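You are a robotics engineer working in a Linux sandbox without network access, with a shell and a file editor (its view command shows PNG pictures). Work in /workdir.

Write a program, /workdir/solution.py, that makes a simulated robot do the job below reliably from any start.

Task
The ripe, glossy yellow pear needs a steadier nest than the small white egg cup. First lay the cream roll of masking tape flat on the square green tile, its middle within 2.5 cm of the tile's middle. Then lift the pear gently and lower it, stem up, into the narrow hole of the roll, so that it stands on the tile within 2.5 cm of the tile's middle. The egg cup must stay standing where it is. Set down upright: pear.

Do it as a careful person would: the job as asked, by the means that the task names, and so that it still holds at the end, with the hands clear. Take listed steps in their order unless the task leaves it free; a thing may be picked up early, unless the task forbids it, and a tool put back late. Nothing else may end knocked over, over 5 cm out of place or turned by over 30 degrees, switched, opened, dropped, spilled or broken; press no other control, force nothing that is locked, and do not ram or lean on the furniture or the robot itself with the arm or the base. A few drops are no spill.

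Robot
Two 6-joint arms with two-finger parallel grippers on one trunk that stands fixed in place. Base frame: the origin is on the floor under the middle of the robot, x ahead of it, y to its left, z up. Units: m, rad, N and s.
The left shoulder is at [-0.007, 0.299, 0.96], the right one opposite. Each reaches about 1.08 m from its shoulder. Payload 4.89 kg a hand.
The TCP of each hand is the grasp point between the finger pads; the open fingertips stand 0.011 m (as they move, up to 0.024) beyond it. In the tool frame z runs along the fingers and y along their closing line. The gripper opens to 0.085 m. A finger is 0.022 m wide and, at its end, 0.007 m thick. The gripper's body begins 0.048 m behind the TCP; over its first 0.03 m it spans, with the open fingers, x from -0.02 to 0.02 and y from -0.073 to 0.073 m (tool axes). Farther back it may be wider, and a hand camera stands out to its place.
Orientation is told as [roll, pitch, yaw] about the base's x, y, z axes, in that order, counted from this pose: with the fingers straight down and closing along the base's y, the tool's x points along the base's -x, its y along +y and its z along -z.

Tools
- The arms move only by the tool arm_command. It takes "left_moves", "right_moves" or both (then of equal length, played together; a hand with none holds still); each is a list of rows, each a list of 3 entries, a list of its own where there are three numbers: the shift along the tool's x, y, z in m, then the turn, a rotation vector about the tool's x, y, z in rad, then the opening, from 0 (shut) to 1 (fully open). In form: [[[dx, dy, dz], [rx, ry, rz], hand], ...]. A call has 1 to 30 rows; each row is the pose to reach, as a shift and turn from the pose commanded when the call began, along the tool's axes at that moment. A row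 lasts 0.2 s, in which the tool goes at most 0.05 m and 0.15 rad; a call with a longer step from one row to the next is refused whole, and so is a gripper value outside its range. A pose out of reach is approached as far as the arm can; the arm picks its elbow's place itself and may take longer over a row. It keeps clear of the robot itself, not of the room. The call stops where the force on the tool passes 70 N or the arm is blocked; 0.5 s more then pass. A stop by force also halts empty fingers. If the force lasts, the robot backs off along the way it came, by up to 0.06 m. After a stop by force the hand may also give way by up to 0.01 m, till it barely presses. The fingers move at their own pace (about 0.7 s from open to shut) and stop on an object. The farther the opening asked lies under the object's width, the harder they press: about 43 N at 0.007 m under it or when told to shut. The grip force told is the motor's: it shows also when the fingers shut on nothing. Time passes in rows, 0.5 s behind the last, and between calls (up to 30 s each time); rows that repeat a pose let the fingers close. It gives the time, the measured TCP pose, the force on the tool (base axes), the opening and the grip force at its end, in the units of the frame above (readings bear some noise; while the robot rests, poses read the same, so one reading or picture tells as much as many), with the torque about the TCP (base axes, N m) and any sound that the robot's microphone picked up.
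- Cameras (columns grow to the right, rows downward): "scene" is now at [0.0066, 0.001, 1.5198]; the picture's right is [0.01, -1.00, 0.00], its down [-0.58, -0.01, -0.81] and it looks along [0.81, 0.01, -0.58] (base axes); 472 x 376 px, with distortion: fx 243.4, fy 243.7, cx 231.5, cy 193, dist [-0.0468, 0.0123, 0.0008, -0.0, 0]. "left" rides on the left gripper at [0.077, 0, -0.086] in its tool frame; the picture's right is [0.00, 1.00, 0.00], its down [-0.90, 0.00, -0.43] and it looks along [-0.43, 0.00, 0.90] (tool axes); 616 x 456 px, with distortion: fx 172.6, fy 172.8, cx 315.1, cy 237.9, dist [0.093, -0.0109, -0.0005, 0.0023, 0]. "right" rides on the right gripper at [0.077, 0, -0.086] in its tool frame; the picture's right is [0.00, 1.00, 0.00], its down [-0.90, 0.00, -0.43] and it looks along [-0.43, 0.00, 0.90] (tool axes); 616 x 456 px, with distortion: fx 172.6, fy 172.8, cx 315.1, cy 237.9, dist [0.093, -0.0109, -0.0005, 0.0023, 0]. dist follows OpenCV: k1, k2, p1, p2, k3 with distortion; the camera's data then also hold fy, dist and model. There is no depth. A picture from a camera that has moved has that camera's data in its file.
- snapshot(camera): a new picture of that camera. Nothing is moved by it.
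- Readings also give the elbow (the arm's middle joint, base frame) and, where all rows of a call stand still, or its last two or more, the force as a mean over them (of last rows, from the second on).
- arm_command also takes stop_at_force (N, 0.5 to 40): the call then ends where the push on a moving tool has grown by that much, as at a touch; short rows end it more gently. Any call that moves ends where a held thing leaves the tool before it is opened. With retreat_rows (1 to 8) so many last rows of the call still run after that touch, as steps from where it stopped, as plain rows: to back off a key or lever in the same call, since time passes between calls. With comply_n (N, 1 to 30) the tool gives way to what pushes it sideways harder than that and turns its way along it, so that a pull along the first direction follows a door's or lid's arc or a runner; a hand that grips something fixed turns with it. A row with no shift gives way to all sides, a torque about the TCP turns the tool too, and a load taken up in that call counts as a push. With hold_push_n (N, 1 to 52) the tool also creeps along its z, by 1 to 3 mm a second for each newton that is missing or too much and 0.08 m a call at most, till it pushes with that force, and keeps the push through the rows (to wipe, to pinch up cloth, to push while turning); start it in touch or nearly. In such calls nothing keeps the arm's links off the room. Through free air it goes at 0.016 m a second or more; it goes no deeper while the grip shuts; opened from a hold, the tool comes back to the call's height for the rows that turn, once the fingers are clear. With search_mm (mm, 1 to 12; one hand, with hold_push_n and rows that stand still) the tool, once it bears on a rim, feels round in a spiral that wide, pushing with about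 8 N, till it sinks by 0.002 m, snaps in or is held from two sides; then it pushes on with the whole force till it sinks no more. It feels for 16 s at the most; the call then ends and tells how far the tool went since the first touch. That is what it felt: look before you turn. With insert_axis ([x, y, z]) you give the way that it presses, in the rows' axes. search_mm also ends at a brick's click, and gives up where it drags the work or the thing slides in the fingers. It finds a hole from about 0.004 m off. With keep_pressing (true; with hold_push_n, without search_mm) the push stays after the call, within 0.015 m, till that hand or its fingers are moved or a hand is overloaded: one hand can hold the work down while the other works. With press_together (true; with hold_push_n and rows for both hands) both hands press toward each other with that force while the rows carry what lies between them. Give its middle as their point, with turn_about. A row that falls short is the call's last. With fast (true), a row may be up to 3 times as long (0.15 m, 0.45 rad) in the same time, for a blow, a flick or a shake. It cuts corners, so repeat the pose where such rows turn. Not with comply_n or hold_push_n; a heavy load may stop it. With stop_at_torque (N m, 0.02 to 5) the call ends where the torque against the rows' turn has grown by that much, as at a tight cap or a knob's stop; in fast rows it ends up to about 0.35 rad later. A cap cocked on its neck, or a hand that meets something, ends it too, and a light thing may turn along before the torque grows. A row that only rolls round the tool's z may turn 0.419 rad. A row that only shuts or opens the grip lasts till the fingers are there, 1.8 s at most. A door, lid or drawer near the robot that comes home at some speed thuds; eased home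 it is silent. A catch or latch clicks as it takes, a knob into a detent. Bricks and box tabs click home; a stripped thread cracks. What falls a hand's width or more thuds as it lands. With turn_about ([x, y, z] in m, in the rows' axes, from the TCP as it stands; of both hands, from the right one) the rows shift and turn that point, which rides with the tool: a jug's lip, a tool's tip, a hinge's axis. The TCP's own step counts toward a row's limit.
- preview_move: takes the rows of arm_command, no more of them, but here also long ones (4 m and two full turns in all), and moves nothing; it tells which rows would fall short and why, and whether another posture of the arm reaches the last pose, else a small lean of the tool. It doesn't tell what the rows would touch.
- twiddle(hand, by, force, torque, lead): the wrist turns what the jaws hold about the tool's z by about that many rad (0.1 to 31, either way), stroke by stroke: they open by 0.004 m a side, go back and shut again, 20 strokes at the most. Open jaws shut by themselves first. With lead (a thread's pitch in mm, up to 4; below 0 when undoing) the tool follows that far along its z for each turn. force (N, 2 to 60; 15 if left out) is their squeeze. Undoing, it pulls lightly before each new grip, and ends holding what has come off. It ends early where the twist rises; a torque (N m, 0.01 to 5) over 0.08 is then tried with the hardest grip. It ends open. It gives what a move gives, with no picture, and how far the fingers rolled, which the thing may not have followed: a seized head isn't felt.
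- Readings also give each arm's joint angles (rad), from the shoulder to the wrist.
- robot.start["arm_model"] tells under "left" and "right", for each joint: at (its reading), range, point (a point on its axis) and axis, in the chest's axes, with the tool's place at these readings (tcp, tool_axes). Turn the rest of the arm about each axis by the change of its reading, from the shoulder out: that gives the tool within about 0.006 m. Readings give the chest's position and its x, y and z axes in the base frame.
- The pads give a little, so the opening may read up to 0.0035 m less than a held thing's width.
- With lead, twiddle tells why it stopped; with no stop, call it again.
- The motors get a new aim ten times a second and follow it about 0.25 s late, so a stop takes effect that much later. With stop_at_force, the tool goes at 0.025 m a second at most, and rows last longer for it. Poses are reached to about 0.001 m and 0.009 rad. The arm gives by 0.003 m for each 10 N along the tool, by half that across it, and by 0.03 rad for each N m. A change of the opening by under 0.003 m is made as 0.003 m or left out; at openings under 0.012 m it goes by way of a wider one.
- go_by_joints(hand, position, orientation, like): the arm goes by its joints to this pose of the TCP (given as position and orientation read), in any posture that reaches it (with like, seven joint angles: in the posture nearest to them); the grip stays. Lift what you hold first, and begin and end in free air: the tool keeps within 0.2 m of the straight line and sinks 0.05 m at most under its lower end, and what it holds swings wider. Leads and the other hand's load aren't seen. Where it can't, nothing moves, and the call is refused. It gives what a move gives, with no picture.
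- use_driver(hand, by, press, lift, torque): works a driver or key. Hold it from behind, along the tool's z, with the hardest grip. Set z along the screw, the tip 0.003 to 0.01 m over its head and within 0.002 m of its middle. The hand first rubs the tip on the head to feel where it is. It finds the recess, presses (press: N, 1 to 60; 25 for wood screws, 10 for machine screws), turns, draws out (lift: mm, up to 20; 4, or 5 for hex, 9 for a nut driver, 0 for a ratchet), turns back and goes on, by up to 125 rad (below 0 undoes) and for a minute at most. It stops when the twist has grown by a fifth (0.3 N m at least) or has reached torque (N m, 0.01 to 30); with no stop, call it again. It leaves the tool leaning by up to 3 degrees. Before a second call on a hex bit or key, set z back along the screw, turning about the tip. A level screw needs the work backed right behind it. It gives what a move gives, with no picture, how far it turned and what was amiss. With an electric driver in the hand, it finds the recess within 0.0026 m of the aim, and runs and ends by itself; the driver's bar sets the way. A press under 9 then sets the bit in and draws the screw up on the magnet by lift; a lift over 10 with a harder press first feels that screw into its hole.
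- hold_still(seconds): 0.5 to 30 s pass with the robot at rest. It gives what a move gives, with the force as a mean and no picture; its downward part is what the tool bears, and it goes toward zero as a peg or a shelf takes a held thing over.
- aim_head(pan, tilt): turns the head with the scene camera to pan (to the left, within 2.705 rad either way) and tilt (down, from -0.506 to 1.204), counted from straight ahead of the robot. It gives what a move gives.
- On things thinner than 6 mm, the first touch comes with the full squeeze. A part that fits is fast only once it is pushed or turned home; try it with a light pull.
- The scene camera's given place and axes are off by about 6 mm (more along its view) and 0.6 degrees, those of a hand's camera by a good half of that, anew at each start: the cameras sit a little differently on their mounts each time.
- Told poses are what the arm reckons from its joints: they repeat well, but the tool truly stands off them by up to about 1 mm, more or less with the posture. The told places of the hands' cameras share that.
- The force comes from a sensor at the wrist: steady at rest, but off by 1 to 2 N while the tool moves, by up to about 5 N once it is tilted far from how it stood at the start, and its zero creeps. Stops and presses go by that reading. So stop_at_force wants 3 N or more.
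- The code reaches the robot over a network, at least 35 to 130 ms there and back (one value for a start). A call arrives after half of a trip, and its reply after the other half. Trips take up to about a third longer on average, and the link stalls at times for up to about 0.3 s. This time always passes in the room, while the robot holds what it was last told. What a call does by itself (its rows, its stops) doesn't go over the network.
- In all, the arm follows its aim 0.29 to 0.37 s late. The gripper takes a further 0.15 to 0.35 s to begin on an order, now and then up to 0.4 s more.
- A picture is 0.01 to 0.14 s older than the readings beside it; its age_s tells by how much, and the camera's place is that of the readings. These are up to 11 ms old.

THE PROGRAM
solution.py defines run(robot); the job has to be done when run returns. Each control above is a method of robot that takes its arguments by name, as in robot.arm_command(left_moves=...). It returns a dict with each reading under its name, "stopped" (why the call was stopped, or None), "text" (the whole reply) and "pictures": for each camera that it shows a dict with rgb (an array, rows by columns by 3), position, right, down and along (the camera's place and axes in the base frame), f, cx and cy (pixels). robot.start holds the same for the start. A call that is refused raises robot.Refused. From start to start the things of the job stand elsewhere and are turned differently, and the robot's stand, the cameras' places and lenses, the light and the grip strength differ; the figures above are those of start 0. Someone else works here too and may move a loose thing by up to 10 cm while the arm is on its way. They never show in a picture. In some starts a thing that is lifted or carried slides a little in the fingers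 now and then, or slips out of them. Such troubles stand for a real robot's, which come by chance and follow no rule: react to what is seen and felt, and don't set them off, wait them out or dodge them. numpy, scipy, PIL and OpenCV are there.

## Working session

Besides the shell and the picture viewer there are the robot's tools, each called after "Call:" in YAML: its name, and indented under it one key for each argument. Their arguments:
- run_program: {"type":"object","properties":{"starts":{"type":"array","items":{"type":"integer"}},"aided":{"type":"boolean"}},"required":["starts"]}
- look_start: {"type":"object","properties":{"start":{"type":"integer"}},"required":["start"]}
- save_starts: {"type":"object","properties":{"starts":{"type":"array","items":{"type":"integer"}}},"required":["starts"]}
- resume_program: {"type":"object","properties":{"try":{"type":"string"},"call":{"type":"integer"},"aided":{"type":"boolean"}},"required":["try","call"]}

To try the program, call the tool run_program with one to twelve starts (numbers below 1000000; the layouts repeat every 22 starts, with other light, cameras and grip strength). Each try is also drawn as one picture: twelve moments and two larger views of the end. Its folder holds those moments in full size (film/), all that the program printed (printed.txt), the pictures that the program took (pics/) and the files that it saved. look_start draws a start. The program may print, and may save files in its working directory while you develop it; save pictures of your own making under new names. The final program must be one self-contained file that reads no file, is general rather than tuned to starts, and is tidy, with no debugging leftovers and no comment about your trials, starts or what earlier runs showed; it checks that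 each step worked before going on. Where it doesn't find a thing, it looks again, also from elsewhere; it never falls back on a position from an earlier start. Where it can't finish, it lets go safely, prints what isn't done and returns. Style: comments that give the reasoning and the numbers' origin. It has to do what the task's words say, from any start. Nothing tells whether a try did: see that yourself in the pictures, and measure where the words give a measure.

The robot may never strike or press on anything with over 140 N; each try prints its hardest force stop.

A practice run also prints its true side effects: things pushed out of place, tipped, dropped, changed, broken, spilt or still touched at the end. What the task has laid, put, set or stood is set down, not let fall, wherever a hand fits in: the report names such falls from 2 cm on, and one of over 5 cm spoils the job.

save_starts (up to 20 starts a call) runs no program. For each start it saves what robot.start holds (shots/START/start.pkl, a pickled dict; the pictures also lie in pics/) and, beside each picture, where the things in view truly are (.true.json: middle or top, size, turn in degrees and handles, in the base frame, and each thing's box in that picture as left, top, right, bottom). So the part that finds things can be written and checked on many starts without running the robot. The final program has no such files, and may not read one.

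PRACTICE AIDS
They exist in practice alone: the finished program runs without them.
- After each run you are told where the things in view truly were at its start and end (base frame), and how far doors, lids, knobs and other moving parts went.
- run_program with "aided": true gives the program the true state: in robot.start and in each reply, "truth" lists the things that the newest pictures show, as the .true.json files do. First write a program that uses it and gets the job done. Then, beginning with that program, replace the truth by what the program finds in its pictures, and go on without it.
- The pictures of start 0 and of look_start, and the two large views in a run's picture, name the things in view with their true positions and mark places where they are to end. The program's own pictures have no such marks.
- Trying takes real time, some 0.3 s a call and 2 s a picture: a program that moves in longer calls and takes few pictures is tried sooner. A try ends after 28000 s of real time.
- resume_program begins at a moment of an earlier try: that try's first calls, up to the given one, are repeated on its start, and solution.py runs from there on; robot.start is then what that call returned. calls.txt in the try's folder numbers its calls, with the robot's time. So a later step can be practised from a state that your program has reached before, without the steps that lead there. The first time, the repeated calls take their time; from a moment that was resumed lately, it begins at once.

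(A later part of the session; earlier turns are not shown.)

Call:
run_program:
  starts: [76,77,78,79,80,81,82,83,84,85,86,87]

```text
start 76: the program ran to its end; ended at 146 s after 74 calls; force stops 0; side effects: pear was let fall 2 cm into its place; picture: runs/034_start76/film.png
truly, at the start (base frame, m): masking tape roll middle [0.596, 0.325, 0.947], turned 0.0 degrees; wall tile middle [0.653, -0.171, 0.924], turned -175.0 degrees; pear middle [0.946, -0.071, 1.028], turned -150.0 degrees; egg cup middle [0.942, -0.073, 0.951], turned -151.0 degrees; steel scourer middle [0.684, 0.22, 0.942]
truly, at the end (base frame, m): masking tape roll middle [0.652, -0.169, 0.953], turned -41.0 degrees; wall tile middle [0.653, -0.171, 0.924], turned -175.0 degrees; pear middle [0.652, -0.167, 0.977], turned -149.0 degrees; egg cup middle [0.942, -0.074, 0.951], turned -151.0 degrees
truly, parts that move: tap spout turns from -45 (shut) to 50 (open) degrees: 0 at the start, 0 to 0 on the way, 0 at the end; tap lever turns from 0 (shut) to 28 (open) degrees: -0 at the start, -0 to -0 on the way, -0 at the end; upper sink drawer slides from 0 (shut) to 380 (open) mm: 0 at the start, 0 to 0 on the way, 0 at the end
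Done: the pear stands in the roll on the tile.

start 77: the program ran to its end; ended at 144 s after 75 calls; force stops 0; side effects: none; picture: runs/034_start77/film.png
truly, at the start (base frame, m): masking tape roll middle [0.696, 0.275, 0.947], turned 0.0 degrees; wall tile middle [0.821, -0.098, 0.924], turned -10.0 degrees; pear middle [0.902, -0.203, 1.028], turned 178.0 degrees; egg cup middle [0.897, -0.203, 0.951], turned 178.0 degrees
truly, at the end (base frame, m): masking tape roll middle [0.819, -0.098, 0.953], turned 8.0 degrees; wall tile middle [0.821, -0.098, 0.924], turned -10.0 degrees; pear middle [0.82, -0.097, 0.977], turned -177.0 degrees; egg cup middle [0.897, -0.203, 0.951], turned 178.0 degrees
truly, parts that move: tap spout turns from -45 (shut) to 50 (open) degrees: 0 at the start, 0 to 0 on the way, 0 at the end; tap lever turns from 0 (shut) to 28 (open) degrees: -0 at the start, -0 to -0 on the way, -0 at the end; upper sink drawer slides from 0 (shut) to 380 (open) mm: 0 at the start, 0 to 0 on the way, 0 at the end
Done: the pear stands in the roll on the tile.

start 78: the program ran to its end; ended at 154 s after 77 calls; force stops 0; side effects: none; picture: runs/034_start78/film.png
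truly, at the start (base frame, m): masking tape roll middle [0.646, 0.325, 0.947], turned 0.0 degrees; wall tile middle [0.688, -0.181, 0.924], turned -45.0 degrees; pear middle [0.75, -0.376, 1.028], turned 39.0 degrees; egg cup middle [0.754, -0.372, 0.951], turned 39.0 degrees
truly, at the end (base frame, m): masking tape roll middle [0.687, -0.181, 0.953], turned -12.0 degrees; wall tile middle [0.688, -0.181, 0.924], turned -44.0 degrees; pear middle [0.689, -0.18, 0.977], turned 56.0 degrees; egg cup middle [0.754, -0.373, 0.951], turned 39.0 degrees
truly, parts that move: tap spout turns from -45 (shut) to 50 (open) degrees: 0 at the start, 0 to 0 on the way, 0 at the end; tap lever turns from 0 (shut) to 28 (open) degrees: -0 at the start, -0 to -0 on the way, -0 at the end; upper sink drawer slides from 0 (shut) to 380 (open) mm: 0 at the start, 0 to 0 on the way, 0 at the end
Done: the pear stands in the roll on the tile.

start 79: the program ran to its end; ended at 168 s after 85 calls; force stops 0; side effects: none; picture: runs/034_start79/film.png
truly, at the start (base frame, m): masking tape roll middle [0.646, 0.275, 0.947], turned 0.0 degrees; wall tile middle [0.755, -0.156, 0.924], turned 177.0 degrees; pear middle [0.879, -0.413, 1.028], turned -32.0 degrees; egg cup middle [0.883, -0.416, 0.951], turned -33.0 degrees; steel scourer middle [0.734, 0.17, 0.942]
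truly, at the end (base frame, m): masking tape roll middle [0.656, 0.291, 0.947], turned 12.0 degrees; wall tile middle [0.755, -0.156, 0.924], turned 177.0 degrees; pear middle [0.879, -0.413, 1.028], turned -32.0 degrees; egg cup middle [0.883, -0.416, 0.951], turned -33.0 degrees
truly, parts that move: tap spout turns from -45 (shut) to 50 (open) degrees: 0 at the start, 0 to 0 on the way, 0 at the end; tap lever turns from 0 (shut) to 28 (open) degrees: -0 at the start, -0 to -0 on the way, -0 at the end; upper sink drawer slides from 0 (shut) to 380 (open) mm: 0 at the start, 0 to 0 on the way, 0 at the end
Setback: the left hand can't reach the place for the roll.
Setback: the left hand can't reach the place for the roll.
Setback: the left hand can't reach the place for the roll.
Setback: the left hand can't reach the place for the roll.
Not done, or not seen to be: laying the roll on the tile, and standing the pear in it.

start 80: the program ran to its end; ended at 151 s after 75 calls; force stops 0; side effects: none; picture: runs/034_start80/film.png
truly, at the start (base frame, m): masking tape roll middle [0.596, 0.275, 0.947], turned 0.0 degrees; wall tile middle [0.669, -0.199, 0.924], turned 66.0 degrees; pear middle [0.668, -0.31, 1.028], turned -72.0 degrees; egg cup middle [0.669, -0.315, 0.951], turned -73.0 degrees; steel scourer middle [0.684, 0.17, 0.942]
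truly, at the end (base frame, m): masking tape roll middle [0.668, -0.199, 0.953], turned -4.0 degrees; wall tile middle [0.669, -0.199, 0.924], turned 66.0 degrees; pear middle [0.669, -0.197, 0.977], turned -81.0 degrees; egg cup middle [0.67, -0.314, 0.951], turned -72.0 degrees
truly, parts that move: tap spout turns from -45 (shut) to 50 (open) degrees: 0 at the start, 0 to 0 on the way, 0 at the end; tap lever turns from 0 (shut) to 28 (open) degrees: -0 at the start, -0 to -0 on the way, -0 at the end; upper sink drawer slides from 0 (shut) to 380 (open) mm: 0 at the start, 0 to 0 on the way, 0 at the end
Done: the pear stands in the roll on the tile.

start 81: the program ran to its end; ended at 154 s after 75 calls; force stops 0; side effects: pear was let fall 2 cm into its place; picture: runs/034_start81/film.png
truly, at the start (base frame, m): masking tape roll middle [0.596, 0.275, 0.947], turned 0.0 degrees; wall tile middle [0.609, -0.211, 0.924], turned 64.0 degrees; pear middle [0.751, -0.366, 1.028], turned -35.0 degrees; egg cup middle [0.755, -0.369, 0.951], turned -36.0 degrees; steel scourer middle [0.684, 0.17, 0.942]
truly, at the end (base frame, m): masking tape roll middle [0.608, -0.209, 0.953], turned -36.0 degrees; wall tile middle [0.609, -0.211, 0.924], turned 64.0 degrees; pear middle [0.609, -0.209, 0.977], turned -24.0 degrees; egg cup middle [0.755, -0.368, 0.951], turned -36.0 degrees
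truly, parts that move: tap spout turns from -45 (shut) to 50 (open) degrees: 0 at the start, 0 to 0 on the way, 0 at the end; tap lever turns from 0 (shut) to 28 (open) degrees: -0 at the start, -0 to -0 on the way, -0 at the end; upper sink drawer slides from 0 (shut) to 380 (open) mm: 0 at the start, 0 to 0 on the way, 0 at the end
Done: the pear stands in the roll on the tile.

start 82: the program ran to its end; ended at 150 s after 75 calls; force stops 0; side effects: pear was let fall 2 cm into its place; picture: runs/034_start82/film.png
truly, at the start (base frame, m): masking tape roll middle [0.696, 0.325, 0.947], turned 0.0 degrees; wall tile middle [0.827, -0.112, 0.924], turned -111.0 degrees; pear middle [0.751, -0.407, 1.028], turned 152.0 degrees; egg cup middle [0.747, -0.404, 0.951], turned 151.0 degrees
truly, at the end (base frame, m): masking tape roll middle [0.825, -0.111, 0.953], turned -6.0 degrees; wall tile middle [0.827, -0.112, 0.924], turned -111.0 degrees; pear middle [0.827, -0.11, 0.977], turned 173.0 degrees; egg cup middle [0.747, -0.404, 0.951], turned 151.0 degrees
truly, parts that move: tap spout turns from -45 (shut) to 50 (open) degrees: 0 at the start, 0 to 0 on the way, 0 at the end; tap lever turns from 0 (shut) to 28 (open) degrees: -0 at the start, -0 to -0 on the way, -0 at the end; upper sink drawer slides from 0 (shut) to 380 (open) mm: 0 at the start, 0 to 0 on the way, 0 at the end
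Done: the pear stands in the roll on the tile.

start 83: the program ran to its end; ended at 153 s after 74 calls; force stops 0; side effects: pear was let fall 2 cm into its place; picture: runs/034_start83/film.png
truly, at the start (base frame, m): masking tape roll middle [0.646, 0.275, 0.947], turned 0.0 degrees; wall tile middle [0.72, -0.088, 0.924], turned 98.0 degrees; pear middle [0.934, -0.308, 1.028], turned -120.0 degrees; egg cup middle [0.931, -0.313, 0.951], turned -121.0 degrees; steel scourer middle [0.734, 0.17, 0.942]
truly, at the end (base frame, m): masking tape roll middle [0.721, -0.087, 0.953], turned -35.0 degrees; wall tile middle [0.72, -0.088, 0.924], turned 98.0 degrees; pear middle [0.722, -0.086, 0.977], turned -104.0 degrees; egg cup middle [0.932, -0.313, 0.951], turned -121.0 degrees
truly, parts that move: tap spout turns from -45 (shut) to 50 (open) degrees: 0 at the start, 0 to 0 on the way, 0 at the end; tap lever turns from 0 (shut) to 28 (open) degrees: -0 at the start, -0 to -0 on the way, -0 at the end; upper sink drawer slides from 0 (shut) to 380 (open) mm: 0 at the start, 0 to 0 on the way, 0 at the end
Done: the pear stands in the roll on the tile.

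start 84: the program ran to its end; ended at 146 s after 74 calls; force stops 0; side effects: none; picture: runs/034_start84/film.png
truly, at the start (base frame, m): masking tape roll middle [0.596, 0.325, 0.947], turned 0.0 degrees; wall tile middle [0.71, -0.09, 0.924], turned 28.0 degrees; pear middle [1.028, -0.356, 1.028], turned -166.0 degrees; egg cup middle [1.023, -0.357, 0.951], turned -167.0 degrees; steel scourer middle [0.684, 0.22, 0.942]
truly, at the end (base frame, m): masking tape roll middle [0.709, -0.087, 0.953], turned -34.0 degrees; wall tile middle [0.71, -0.09, 0.924], turned 28.0 degrees; pear middle [0.71, -0.086, 0.977], turned -142.0 degrees; egg cup middle [1.023, -0.357, 0.951], turned -167.0 degrees
truly, parts that move: tap spout turns from -45 (shut) to 50 (open) degrees: 0 at the start, 0 to 0 on the way, 0 at the end; tap lever turns from 0 (shut) to 28 (open) degrees: -0 at the start, -0 to -0 on the way, -0 at the end; upper sink drawer slides from 0 (shut) to 380 (open) mm: 0 at the start, 0 to 0 on the way, 0 at the end; kettle lid turns from 0 (shut) to 82 (open) degrees: -0 at the start, -0 to -0 on the way, -0 at the end
Done: the pear stands in the roll on the tile.

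start 85: the program ran to its end; ended at 151 s after 75 calls; force stops 0; side effects: none; picture: runs/034_start85/film.png
truly, at the start (base frame, m): masking tape roll middle [0.696, 0.275, 0.947], turned 0.0 degrees; wall tile middle [0.725, -0.109, 0.924], turned -120.0 degrees; pear middle [0.759, -0.396, 1.026], turned 81.0 degrees; egg cup middle [0.76, -0.387, 0.951], turned 84.0 degrees; steel scourer middle [0.784, 0.17, 0.942]
truly, at the end (base frame, m): masking tape roll middle [0.723, -0.109, 0.953], turned -22.0 degrees; wall tile middle [0.725, -0.109, 0.924], turned -120.0 degrees; pear middle [0.725, -0.11, 0.977], turned 156.0 degrees; egg cup middle [0.761, -0.387, 0.951], turned 84.0 degrees
truly, parts that move: tap spout turns from -45 (shut) to 50 (open) degrees: 0 at the start, 0 to 0 on the way, 0 at the end; tap lever turns from 0 (shut) to 28 (open) degrees: -0 at the start, -0 to -0 on the way, -0 at the end; upper sink drawer slides from 0 (shut) to 380 (open) mm: 0 at the start, 0 to 0 on the way, 0 at the end
Done: the pear stands in the roll on the tile.

start 86: the program ran to its end; ended at 148 s after 76 calls; force stops 0; side effects: pear was let fall 2 cm into its place; picture: runs/034_start86/film.png
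truly, at the start (base frame, m): masking tape roll middle [0.696, 0.275, 0.947], turned 0.0 degrees; wall tile middle [0.752, -0.055, 0.924], turned 92.0 degrees; egg cup middle [1.04, -0.425, 0.951], turned 48.0 degrees
truly, at the end (base frame, m): masking tape roll middle [0.752, -0.055, 0.953], turned -26.0 degrees; wall tile middle [0.752, -0.055, 0.924], turned 92.0 degrees; pear middle [0.752, -0.056, 0.977], turned 78.0 degrees; egg cup middle [1.04, -0.426, 0.951], turned 48.0 degrees
truly, parts that move: tap spout turns from -45 (shut) to 50 (open) degrees: 0 at the start, 0 to 0 on the way, 0 at the end; tap lever turns from 0 (shut) to 28 (open) degrees: -0 at the start, -0 to -0 on the way, -0 at the end; upper sink drawer slides from 0 (shut) to 380 (open) mm: 0 at the start, 0 to 0 on the way, 0 at the end; kettle lid turns from 0 (shut) to 82 (open) degrees: -0 at the start, -0 to -0 on the way, -0 at the end
Done: the pear stands in the roll on the tile.

start 87: the program ran to its end; ended at 142 s after 75 calls; force stops 0; side effects: none; picture: runs/034_start87/film.png
truly, at the start (base frame, m): masking tape roll middle [0.696, 0.275, 0.947], turned 0.0 degrees; wall tile middle [0.742, -0.044, 0.926], turned 104.0 degrees; pear middle [0.878, -0.227, 1.028], turned 136.0 degrees; egg cup middle [0.874, -0.223, 0.951], turned 136.0 degrees; steel scourer middle [0.784, 0.17, 0.942]
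truly, at the end (base frame, m): masking tape roll middle [0.744, -0.045, 0.955], turned -32.0 degrees; wall tile middle [0.742, -0.044, 0.926], turned 104.0 degrees; pear middle [0.745, -0.045, 0.978], turned 148.0 degrees; egg cup middle [0.875, -0.224, 0.951], turned 135.0 degrees
truly, parts that move: tap spout turns from -45 (shut) to 50 (open) degrees: 0 at the start, 0 to 0 on the way, 0 at the end; tap lever turns from 0 (shut) to 28 (open) degrees: -0 at the start, -0 to -0 on the way, -0 at the end; upper sink drawer slides from 0 (shut) to 380 (open) mm: 0 at the start, 0 to 0 on the way, 0 at the end
Done: the pear stands in the roll on the tile.
```

```bash
cd /workdir; ls; ls dev; ls runs | tail -15; cat runs/034_start79/log.txt | head -120
```

```text
__pycache__
dev
pics
runs
shots
solution.py
start0
V.py
a.jpg
a.png
build.sh
cam.py
data.py
lib0.py
m0.jpg
m1.jpg
mont.py
p0_head.py
p1_v1.py
p1_vision.py
p2_arm.py
p2_v1.py
p3_job.py
p3_job_v1.py
p3_job_v2.py
p3_job_v3.py
p3_job_v4.py
p9_dev.py
slides.py
summ.py
t1.py
t10.py
t11.py
t2.py
t20.py
t21.py
t22.py
t3.py
t30.py
t31.py
t32.py
t33.py
t4.py
t5.py
t6.py
t7.py
t8.py
t9.py
tab.py
x_slide.py
033_start73
033_start74
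033_start75
034_start76
034_start77
034_start78
034_start79
034_start80
034_start81
034_start82
034_start83
034_start84
034_start85
034_start86
034_start87
1 t3 L move<park<wide_views<survey n12 [0.4, 0.48, 1.22] [-0.0, 0.0, 0.0] F [0.4, -0.4, 0.3] w 0.0852 0.1 
2 t5 R move<park<wide_views<survey n7 [0.4, -0.48, 1.22] [0.0, 0.0, 0.0] F [0.6, 0.5, -0.1] w 0.0852 0.0 
3 aim_head {'pan': 0, 'tilt': 0.62}
4 snap01 scene wide_views<survey<next_step
      detect Roll ([0.651, 0.279, 0.952], 1.0) 
      detect Tile ([0.763, -0.154, 0.922], 1.0) 
      detect Pear ([0.903, -0.423, 1.018], 1.0) 
5 t12 L move<go<look_at<confirmed n24 [0.712, -0.125, 1.088] [-0.0, -0.6, -0.53] F [-0.3, -0.6, 1.2] w 0.0852 0.1 
6 snap02 left look<look_at<confirmed<find
      detect Tile ([0.759, -0.156, 0.923], 0.97) 
7 t16 L move<go<look_at<confirmed n14 [0.696, 0.278, 1.122] [0.0, 0.0, -0.02] F [0.4, 0.1, -0.1] w 0.0852 0.1 
8 snap03 left look<look_at<confirmed<find
      detect Roll ([0.648, 0.277, 0.944], 1.0) 
9 t18 L grip<take<lay_roll n1 [0.696, 0.278, 1.122] [0.0, 0.0, -0.01] F [0.3, -0.6, 0.2] w 0.0452 0.1 
10 t20 L move<go<line_up<take n4 [0.644, 0.321, 1.026] [0.01, 0.0, 0.09] F [-0.1, 0.1, 0.0] w 0.0452 0.0 
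11 snap04 left look<line_up<take<lay_roll
      detect Roll ([0.649, 0.277, 0.945], 0.92) 
12 t21 L move<take<lay_roll n1 [0.644, 0.321, 1.025] [0.01, -0.02, 0.1] F [-0.2, 0.2, 0.0] w 0.0452 0.1 
13 t25 L feel<take<lay_roll n17 [0.644, 0.321, 0.961] [0.01, -0.02, 0.1] F [0.1, -0.2, 0.4] w 0.0452 0.1 
14 snap05 left look<take<lay_roll
      fit Roll [0.649, 0.277, 0.945] [0.76] 
15 t26 L grip<squeeze<take<lay_roll n1 [0.644, 0.321, 0.961] [0.01, -0.02, 0.09] F [-0.4, -0.4, 0.2] w 0.0124 25.5 
16 t28 L move<take<lay_roll n4 [0.644, 0.321, 0.966] [0.01, -0.02, 0.1] F [0.0, 0.4, -1.8] w 0.0124 25.5 
17 t31 L move<take<lay_roll n10 [0.644, 0.321, 1.026] [0.01, -0.02, 0.1] F [0.0, 0.3, -1.3] w 0.0124 26.2 
18 snap06 left look<look<deliver<lay_roll
      fit Roll [0.653, 0.283, 1.006] [0.67] 
PRINT Setback: the left hand can't reach the place for the roll.
19 t32 L move<put_back<free_hand n1 [0.644, 0.321, 1.03] [0.01, -0.02, 0.1] F [-0.6, 0.3, -1.5] w 0.0124 26.0 
20 t33 L move<go<put_back<free_hand n1 [0.644, 0.321, 1.03] [0.01, -0.02, 0.1] F [-0.3, 0.3, -1.5] w 0.0124 25.8 
21 t39 L feel<lower<put_back<free_hand n30 [0.644, 0.321, 0.986] [0.01, -0.02, 0.1] F [0.2, 0.2, -0.4] w 0.0124 26.3 
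22 t44 L feel<lower<put_back<free_hand n21 [0.644, 0.321, 0.961] [0.0, -0.02, 0.09] F [0.2, 0.0, 0.1] w 0.0124 25.7 stopped in row 20 (left hand): the force on the tool changed by as much as was asked; the 
23 t46 L grip<release<let_go<lower n1 [0.643, 0.321, 0.961] [0.01, -0.02, 0.1] F [0.0, 0.4, 0.3] w 0.04 0.1 
24 t48 L let_go<lower<put_back<free_hand n7 [0.644, 0.321, 1.026] [0.01, -0.02, 0.1] F [-0.2, 0.6, -0.3] w 0.04 0.0 
25 t52 L move<go<look_at<confirmed n16 [0.711, -0.126, 1.085] [0.01, -0.59, -0.54] F [-0.6, -0.4, 0.8] w 0.04 0.2 
26 snap07 left look<look_at<confirmed<find
      detect Tile ([0.759, -0.156, 0.923], 0.97) 
27 t56 L move<go<look_at<confirmed n14 [0.699, 0.282, 1.11] [0.0, -0.0, -0.01] F [-0.4, 0.0, 0.3] w 0.04 0.0 
28 snap08 left look<look_at<confirmed<find
      detect Roll ([0.652, 0.281, 0.944], 1.0) 
29 t57 L grip<take<lay_roll n1 [0.699, 0.282, 1.11] [0.0, -0.0, -0.01] F [-0.2, -0.1, 0.3] w 0.0452 0.2 
30 t59 L move<go<line_up<take n4 [0.647, 0.325, 1.025] [0.02, -0.04, 0.1] F [-0.4, 0.3, 0.3] w 0.0448 0.0 
31 snap09 left look<line_up<take<lay_roll
      detect Roll ([0.652, 0.281, 0.945], 0.92) 
32 t60 L move<take<lay_roll n1 [0.648, 0.325, 1.025] [0.01, -0.02, 0.1] F [-0.1, -0.1, 0.2] w 0.0448 0.0 
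33 t64 L feel<take<lay_roll n17 [0.648, 0.326, 0.96] [0.01, -0.02, 0.1] F [-0.1, 0.2, 0.4] w 0.0448 0.0 
34 snap10 left look<take<lay_roll
      fit Roll [0.651, 0.281, 0.945] [0.77] 
35 t66 L grip<squeeze<take<lay_roll n1 [0.648, 0.325, 0.961] [0.01, -0.02, 0.1] F [-0.6, 0.9, 1.3] w 0.014 25.0 
36 t68 L move<take<lay_roll n4 [0.648, 0.325, 0.965] [0.02, -0.02, 0.1] F [-0.3, 0.2, -1.1] w 0.014 25.7 
37 t70 L move<take<lay_roll n10 [0.648, 0.326, 1.026] [0.02, -0.02, 0.1] F [0.3, 0.8, -1.5] w 0.014 25.6 
38 snap11 left look<look<deliver<lay_roll
      fit Roll [0.656, 0.287, 1.007] [0.64] 
PRINT Setback: the left hand can't reach the place for the roll.
39 t72 L move<put_back<free_hand n1 [0.648, 0.326, 1.029] [0.02, -0.02, 0.1] F [0.0, 0.7, -1.4] w 0.014 25.6 
40 t72 L move<go<put_back<free_hand n1 [0.648, 0.326, 1.029] [0.02, -0.02, 0.1] F [-0.2, 0.6, -1.3] w 0.014 25.9 
41 t79 L feel<lower<put_back<free_hand n30 [0.648, 0.326, 0.985] [0.02, -0.02, 0.1] F [-0.6, 0.5, -0.9] w 0.014 25.8 
42 t84 L feel<lower<put_back<free_hand n21 [0.648, 0.325, 0.961] [0.0, -0.02, 0.1] F [0.0, 0.2, 0.3] w 0.014 25.7 stopped in row 20 (left hand): the force on the tool changed by as much as was asked; the 
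43 t86 L grip<release<let_go<lower n1 [0.648, 0.325, 0.961] [0.01, -0.02, 0.1] F [-0.1, 0.6, 0.2] w 0.04 0.1 
44 t88 L let_go<lower<put_back<free_hand n7 [0.648, 0.324, 1.025] [0.01, -0.03, 0.1] F [0.0, 0.4, 0.0] w 0.04 0.0 
45 t92 L move<go<look_at<confirmed n16 [0.708, -0.127, 1.084] [0.01, -0.59, -0.55] F [-0.9, -0.2, 0.6] w 0.04 0.1 
46 snap12 left look<look_at<confirmed<find
      detect Tile ([0.759, -0.156, 0.923], 1.0) 
47 t96 L move<go<look_at<confirmed n14 [0.701, 0.288, 1.112] [-0.0, -0.0, 0.0] F [-0.2, 0.1, 0.3] w 0.04 0.1 
48 snap13 left look<look_at<confirmed<find
      detect Roll ([0.655, 0.285, 0.944], 1.0) 
49 t97 L grip<take<lay_roll n1 [0.701, 0.288, 1.112] [-0.0, -0.0, 0.0] F [-0.3, 0.0, 0.3] w 0.0452 0.1 
50 t98 L move<go<line_up<take n4 [0.649, 0.329, 1.026] [0.01, -0.03, 0.1] F [0.2, 0.0, 0.7] w 0.0452 0.0 
51 snap14 left look<line_up<take<lay_roll
      detect Roll ([0.655, 0.285, 0.945], 0.91) 
52 t100 L move<take<lay_roll n1 [0.649, 0.329, 1.026] [0.01, -0.02, 0.1] F [0.3, 0.3, 0.5] w 0.0452 0.0 
53 t104 L feel<take<lay_roll n17 [0.65, 0.329, 0.961] [0.01, -0.02, 0.1] F [-0.1, 0.7, 0.4] w 0.0452 0.0 
54 snap15 left look<take<lay_roll
      fit Roll [0.655, 0.285, 0.945] [0.75] 
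55 t106 L grip<squeeze<take<lay_roll n1 [0.649, 0.329, 0.962] [0.0, -0.02, 0.1] F [-0.5, 0.6, 1.7] w 0.0144 25.9 
56 t107 L move<take<lay_roll n4 [0.65, 0.329, 0.965] [0.01, -0.02, 0.1] F [0.2, 0.4, -2.0] w 0.0144 26.6 
57 t110 L move<take<lay_roll n10 [0.65, 0.329, 1.027] [0.01, -0.02, 0.1] F [-0.2, 0.4, -1.6] w 0.0144 25.9 
58 snap16 left look<look<deliver<lay_roll
      fit Roll [0.659, 0.291, 1.007] [0.65] 
PRINT Setback: the left hand can't reach the place for the roll.
59 t111 L move<put_back<free_hand n1 [0.65, 0.329, 1.029] [0.01, -0.02, 0.1] F [-0.4, 0.7, -1.3] w 0.0144 26.0 
60 t112 L move<go<put_back<free_hand n1 [0.65, 0.329, 1.03] [0.01, -0.02, 0.1] F [-0.1, 0.1, -1.4] w 0.0144 25.5 
61 t118 L feel<lower<put_back<free_hand n30 [0.65, 0.329, 0.985] [0.01, -0.02, 0.1] F [0.1, 0.2, -1.1] w 0.0144 25.9 
62 t123 L feel<lower<put_back<free_hand n21 [0.65, 0.33, 0.962] [0.0, -0.03, 0.1] F [-0.3, 0.4, 1.4] w 0.0144 26.0 stopped in row 19 (left hand): the force on the tool changed by as much as was asked; the 
63 t124 L grip<release<let_go<lower n1 [0.65, 0.329, 0.962] [0.01, -0.03, 0.1] F [-0.2, -0.2, 0.1] w 0.0408 0.1 
64 t126 L let_go<lower<put_back<free_hand n7 [0.65, 0.328, 1.026] [0.01, -0.03, 0.1] F [-0.4, 0.2, 0.2] w 0.0408 0.0 
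65 t130 L move<go<look_at<confirmed n16 [0.709, -0.128, 1.085] [0.01, -0.59, -0.54] F [0.1, -0.5, 0.7] w 0.0408 0.1 
66 snap17 left look<look_at<confirmed<find
      detect Tile ([0.759, -0.156, 0.923], 1.0) 
67 t134 L move<go<look_at<confirmed n14 [0.704, 0.292, 1.111] [-0.01, -0.0, 0.01] F [-0.1, -0.3, 0.3] w 0.0408 0.0 
68 snap18 left look<look_at<confirmed<find
      detect Roll ([0.657, 0.29, 0.945], 1.0) 
69 t136 L grip<take<lay_roll n1 [0.704, 0.292, 1.111] [-0.0, -0.0, 0.01] F [0.1, -0.2, 0.3] w 0.0448 0.1 
70 t137 L move<go<line_up<take n4 [0.652, 0.334, 1.025] [0.01, -0.0, 0.1] F [0.5, 0.0, 0.5] w 0.0448 0.0 
71 snap19 left look<line_up<take<lay_roll
      detect Roll ([0.657, 0.289, 0.945], 0.91) 
72 t138 L move<take<lay_roll n1 [0.652, 0.333, 1.025] [0.0, -0.02, 0.1] F [0.0, 0.2, 0.5] w 0.0448 0.1 
73 t142 L feel<take<lay_roll n17 [0.652, 0.333, 0.96] [0.0, -0.02, 0.1] F [-0.2, -0.3, 0.4] w 0.0448 0.0 
74 snap20 left look<take<lay_roll
      fit Roll [0.657, 0.289, 0.945] [0.74] 
75 t144 L grip<squeeze<take<lay_roll n1 [0.652, 0.333, 0.96] [0.0, -0.02, 0.1] F [-0.3, 0.1, 1.2] w 0.0148 25.1 
76 t146 L move<take<lay_roll n4 [0.652, 0.334, 0.964] [0.01, -0.02, 0.1] F [0.1, 0.0, -1.8] w 0.0148 25.8 
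77 t148 L move<take<lay_roll n10 [0.652, 0.334, 1.026] [0.01, -0.02, 0.1] F [0.2, 0.3, -1.2] w 0.0148 25.6 
78 snap21 left look<look<deliver<lay_roll
      fit Roll [0.661, 0.295, 1.008] [0.63] 
PRINT Setback: the left hand can't reach the place for the roll.
79 t150 L move<put_back<free_hand n1 [0.652, 0.334, 1.028] [0.01, -0.02, 0.1] F [0.3, 0.8, -1.3] w 0.0148 25.6 
80 t150 L move<go<put_back<free_hand n1 [0.652, 0.334, 1.028] [0.01, -0.02, 0.1] F [0.1, 0.1, -1.4] w 0.0148 25.9 
81 t157 L feel<lower<put_back<free_hand n30 [0.653, 0.334, 0.983] [0.01, -0.02, 0.1] F [-0.1, -0.1, -1.3] w 0.0148 25.4 
82 t162 L feel<lower<put_back<free_hand n21 [0.653, 0.333, 0.96] [0.0, -0.02, 0.1] F [0.2, 0.0, 0.6] w 0.0148 25.8 stopped in row 19 (left hand): the force on the tool changed by as much as was asked; the 
83 t163 L grip<release<let_go<lower n1 [0.652, 0.333, 0.96] [0.0, -0.02, 0.1] F [0.2, 0.0, 0.4] w 0.0404 0.0 
84 t165 L let_go<lower<put_back<free_hand n7 [0.652, 0.333, 1.026] [0.0, -0.02, 0.1] F [0.1, -0.5, -0.2] w 0.0404 0.0 
85 t168 L move<park n12 [0.399, 0.479, 1.22] [0.0, -0.0, 0.0] F [0.5, 0.0, 0.0] w 0.0404 0.1 
PRINT Not done, or not seen to be: laying the roll on the tile, and standing the pear in it.
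cpu 4.4 mounts [[0.0, 0.0, 0.0, 0.0, 0.0, 0.0], [0.0, 0.0, 0.0, 0.0, 0.0, 0.0]]
```

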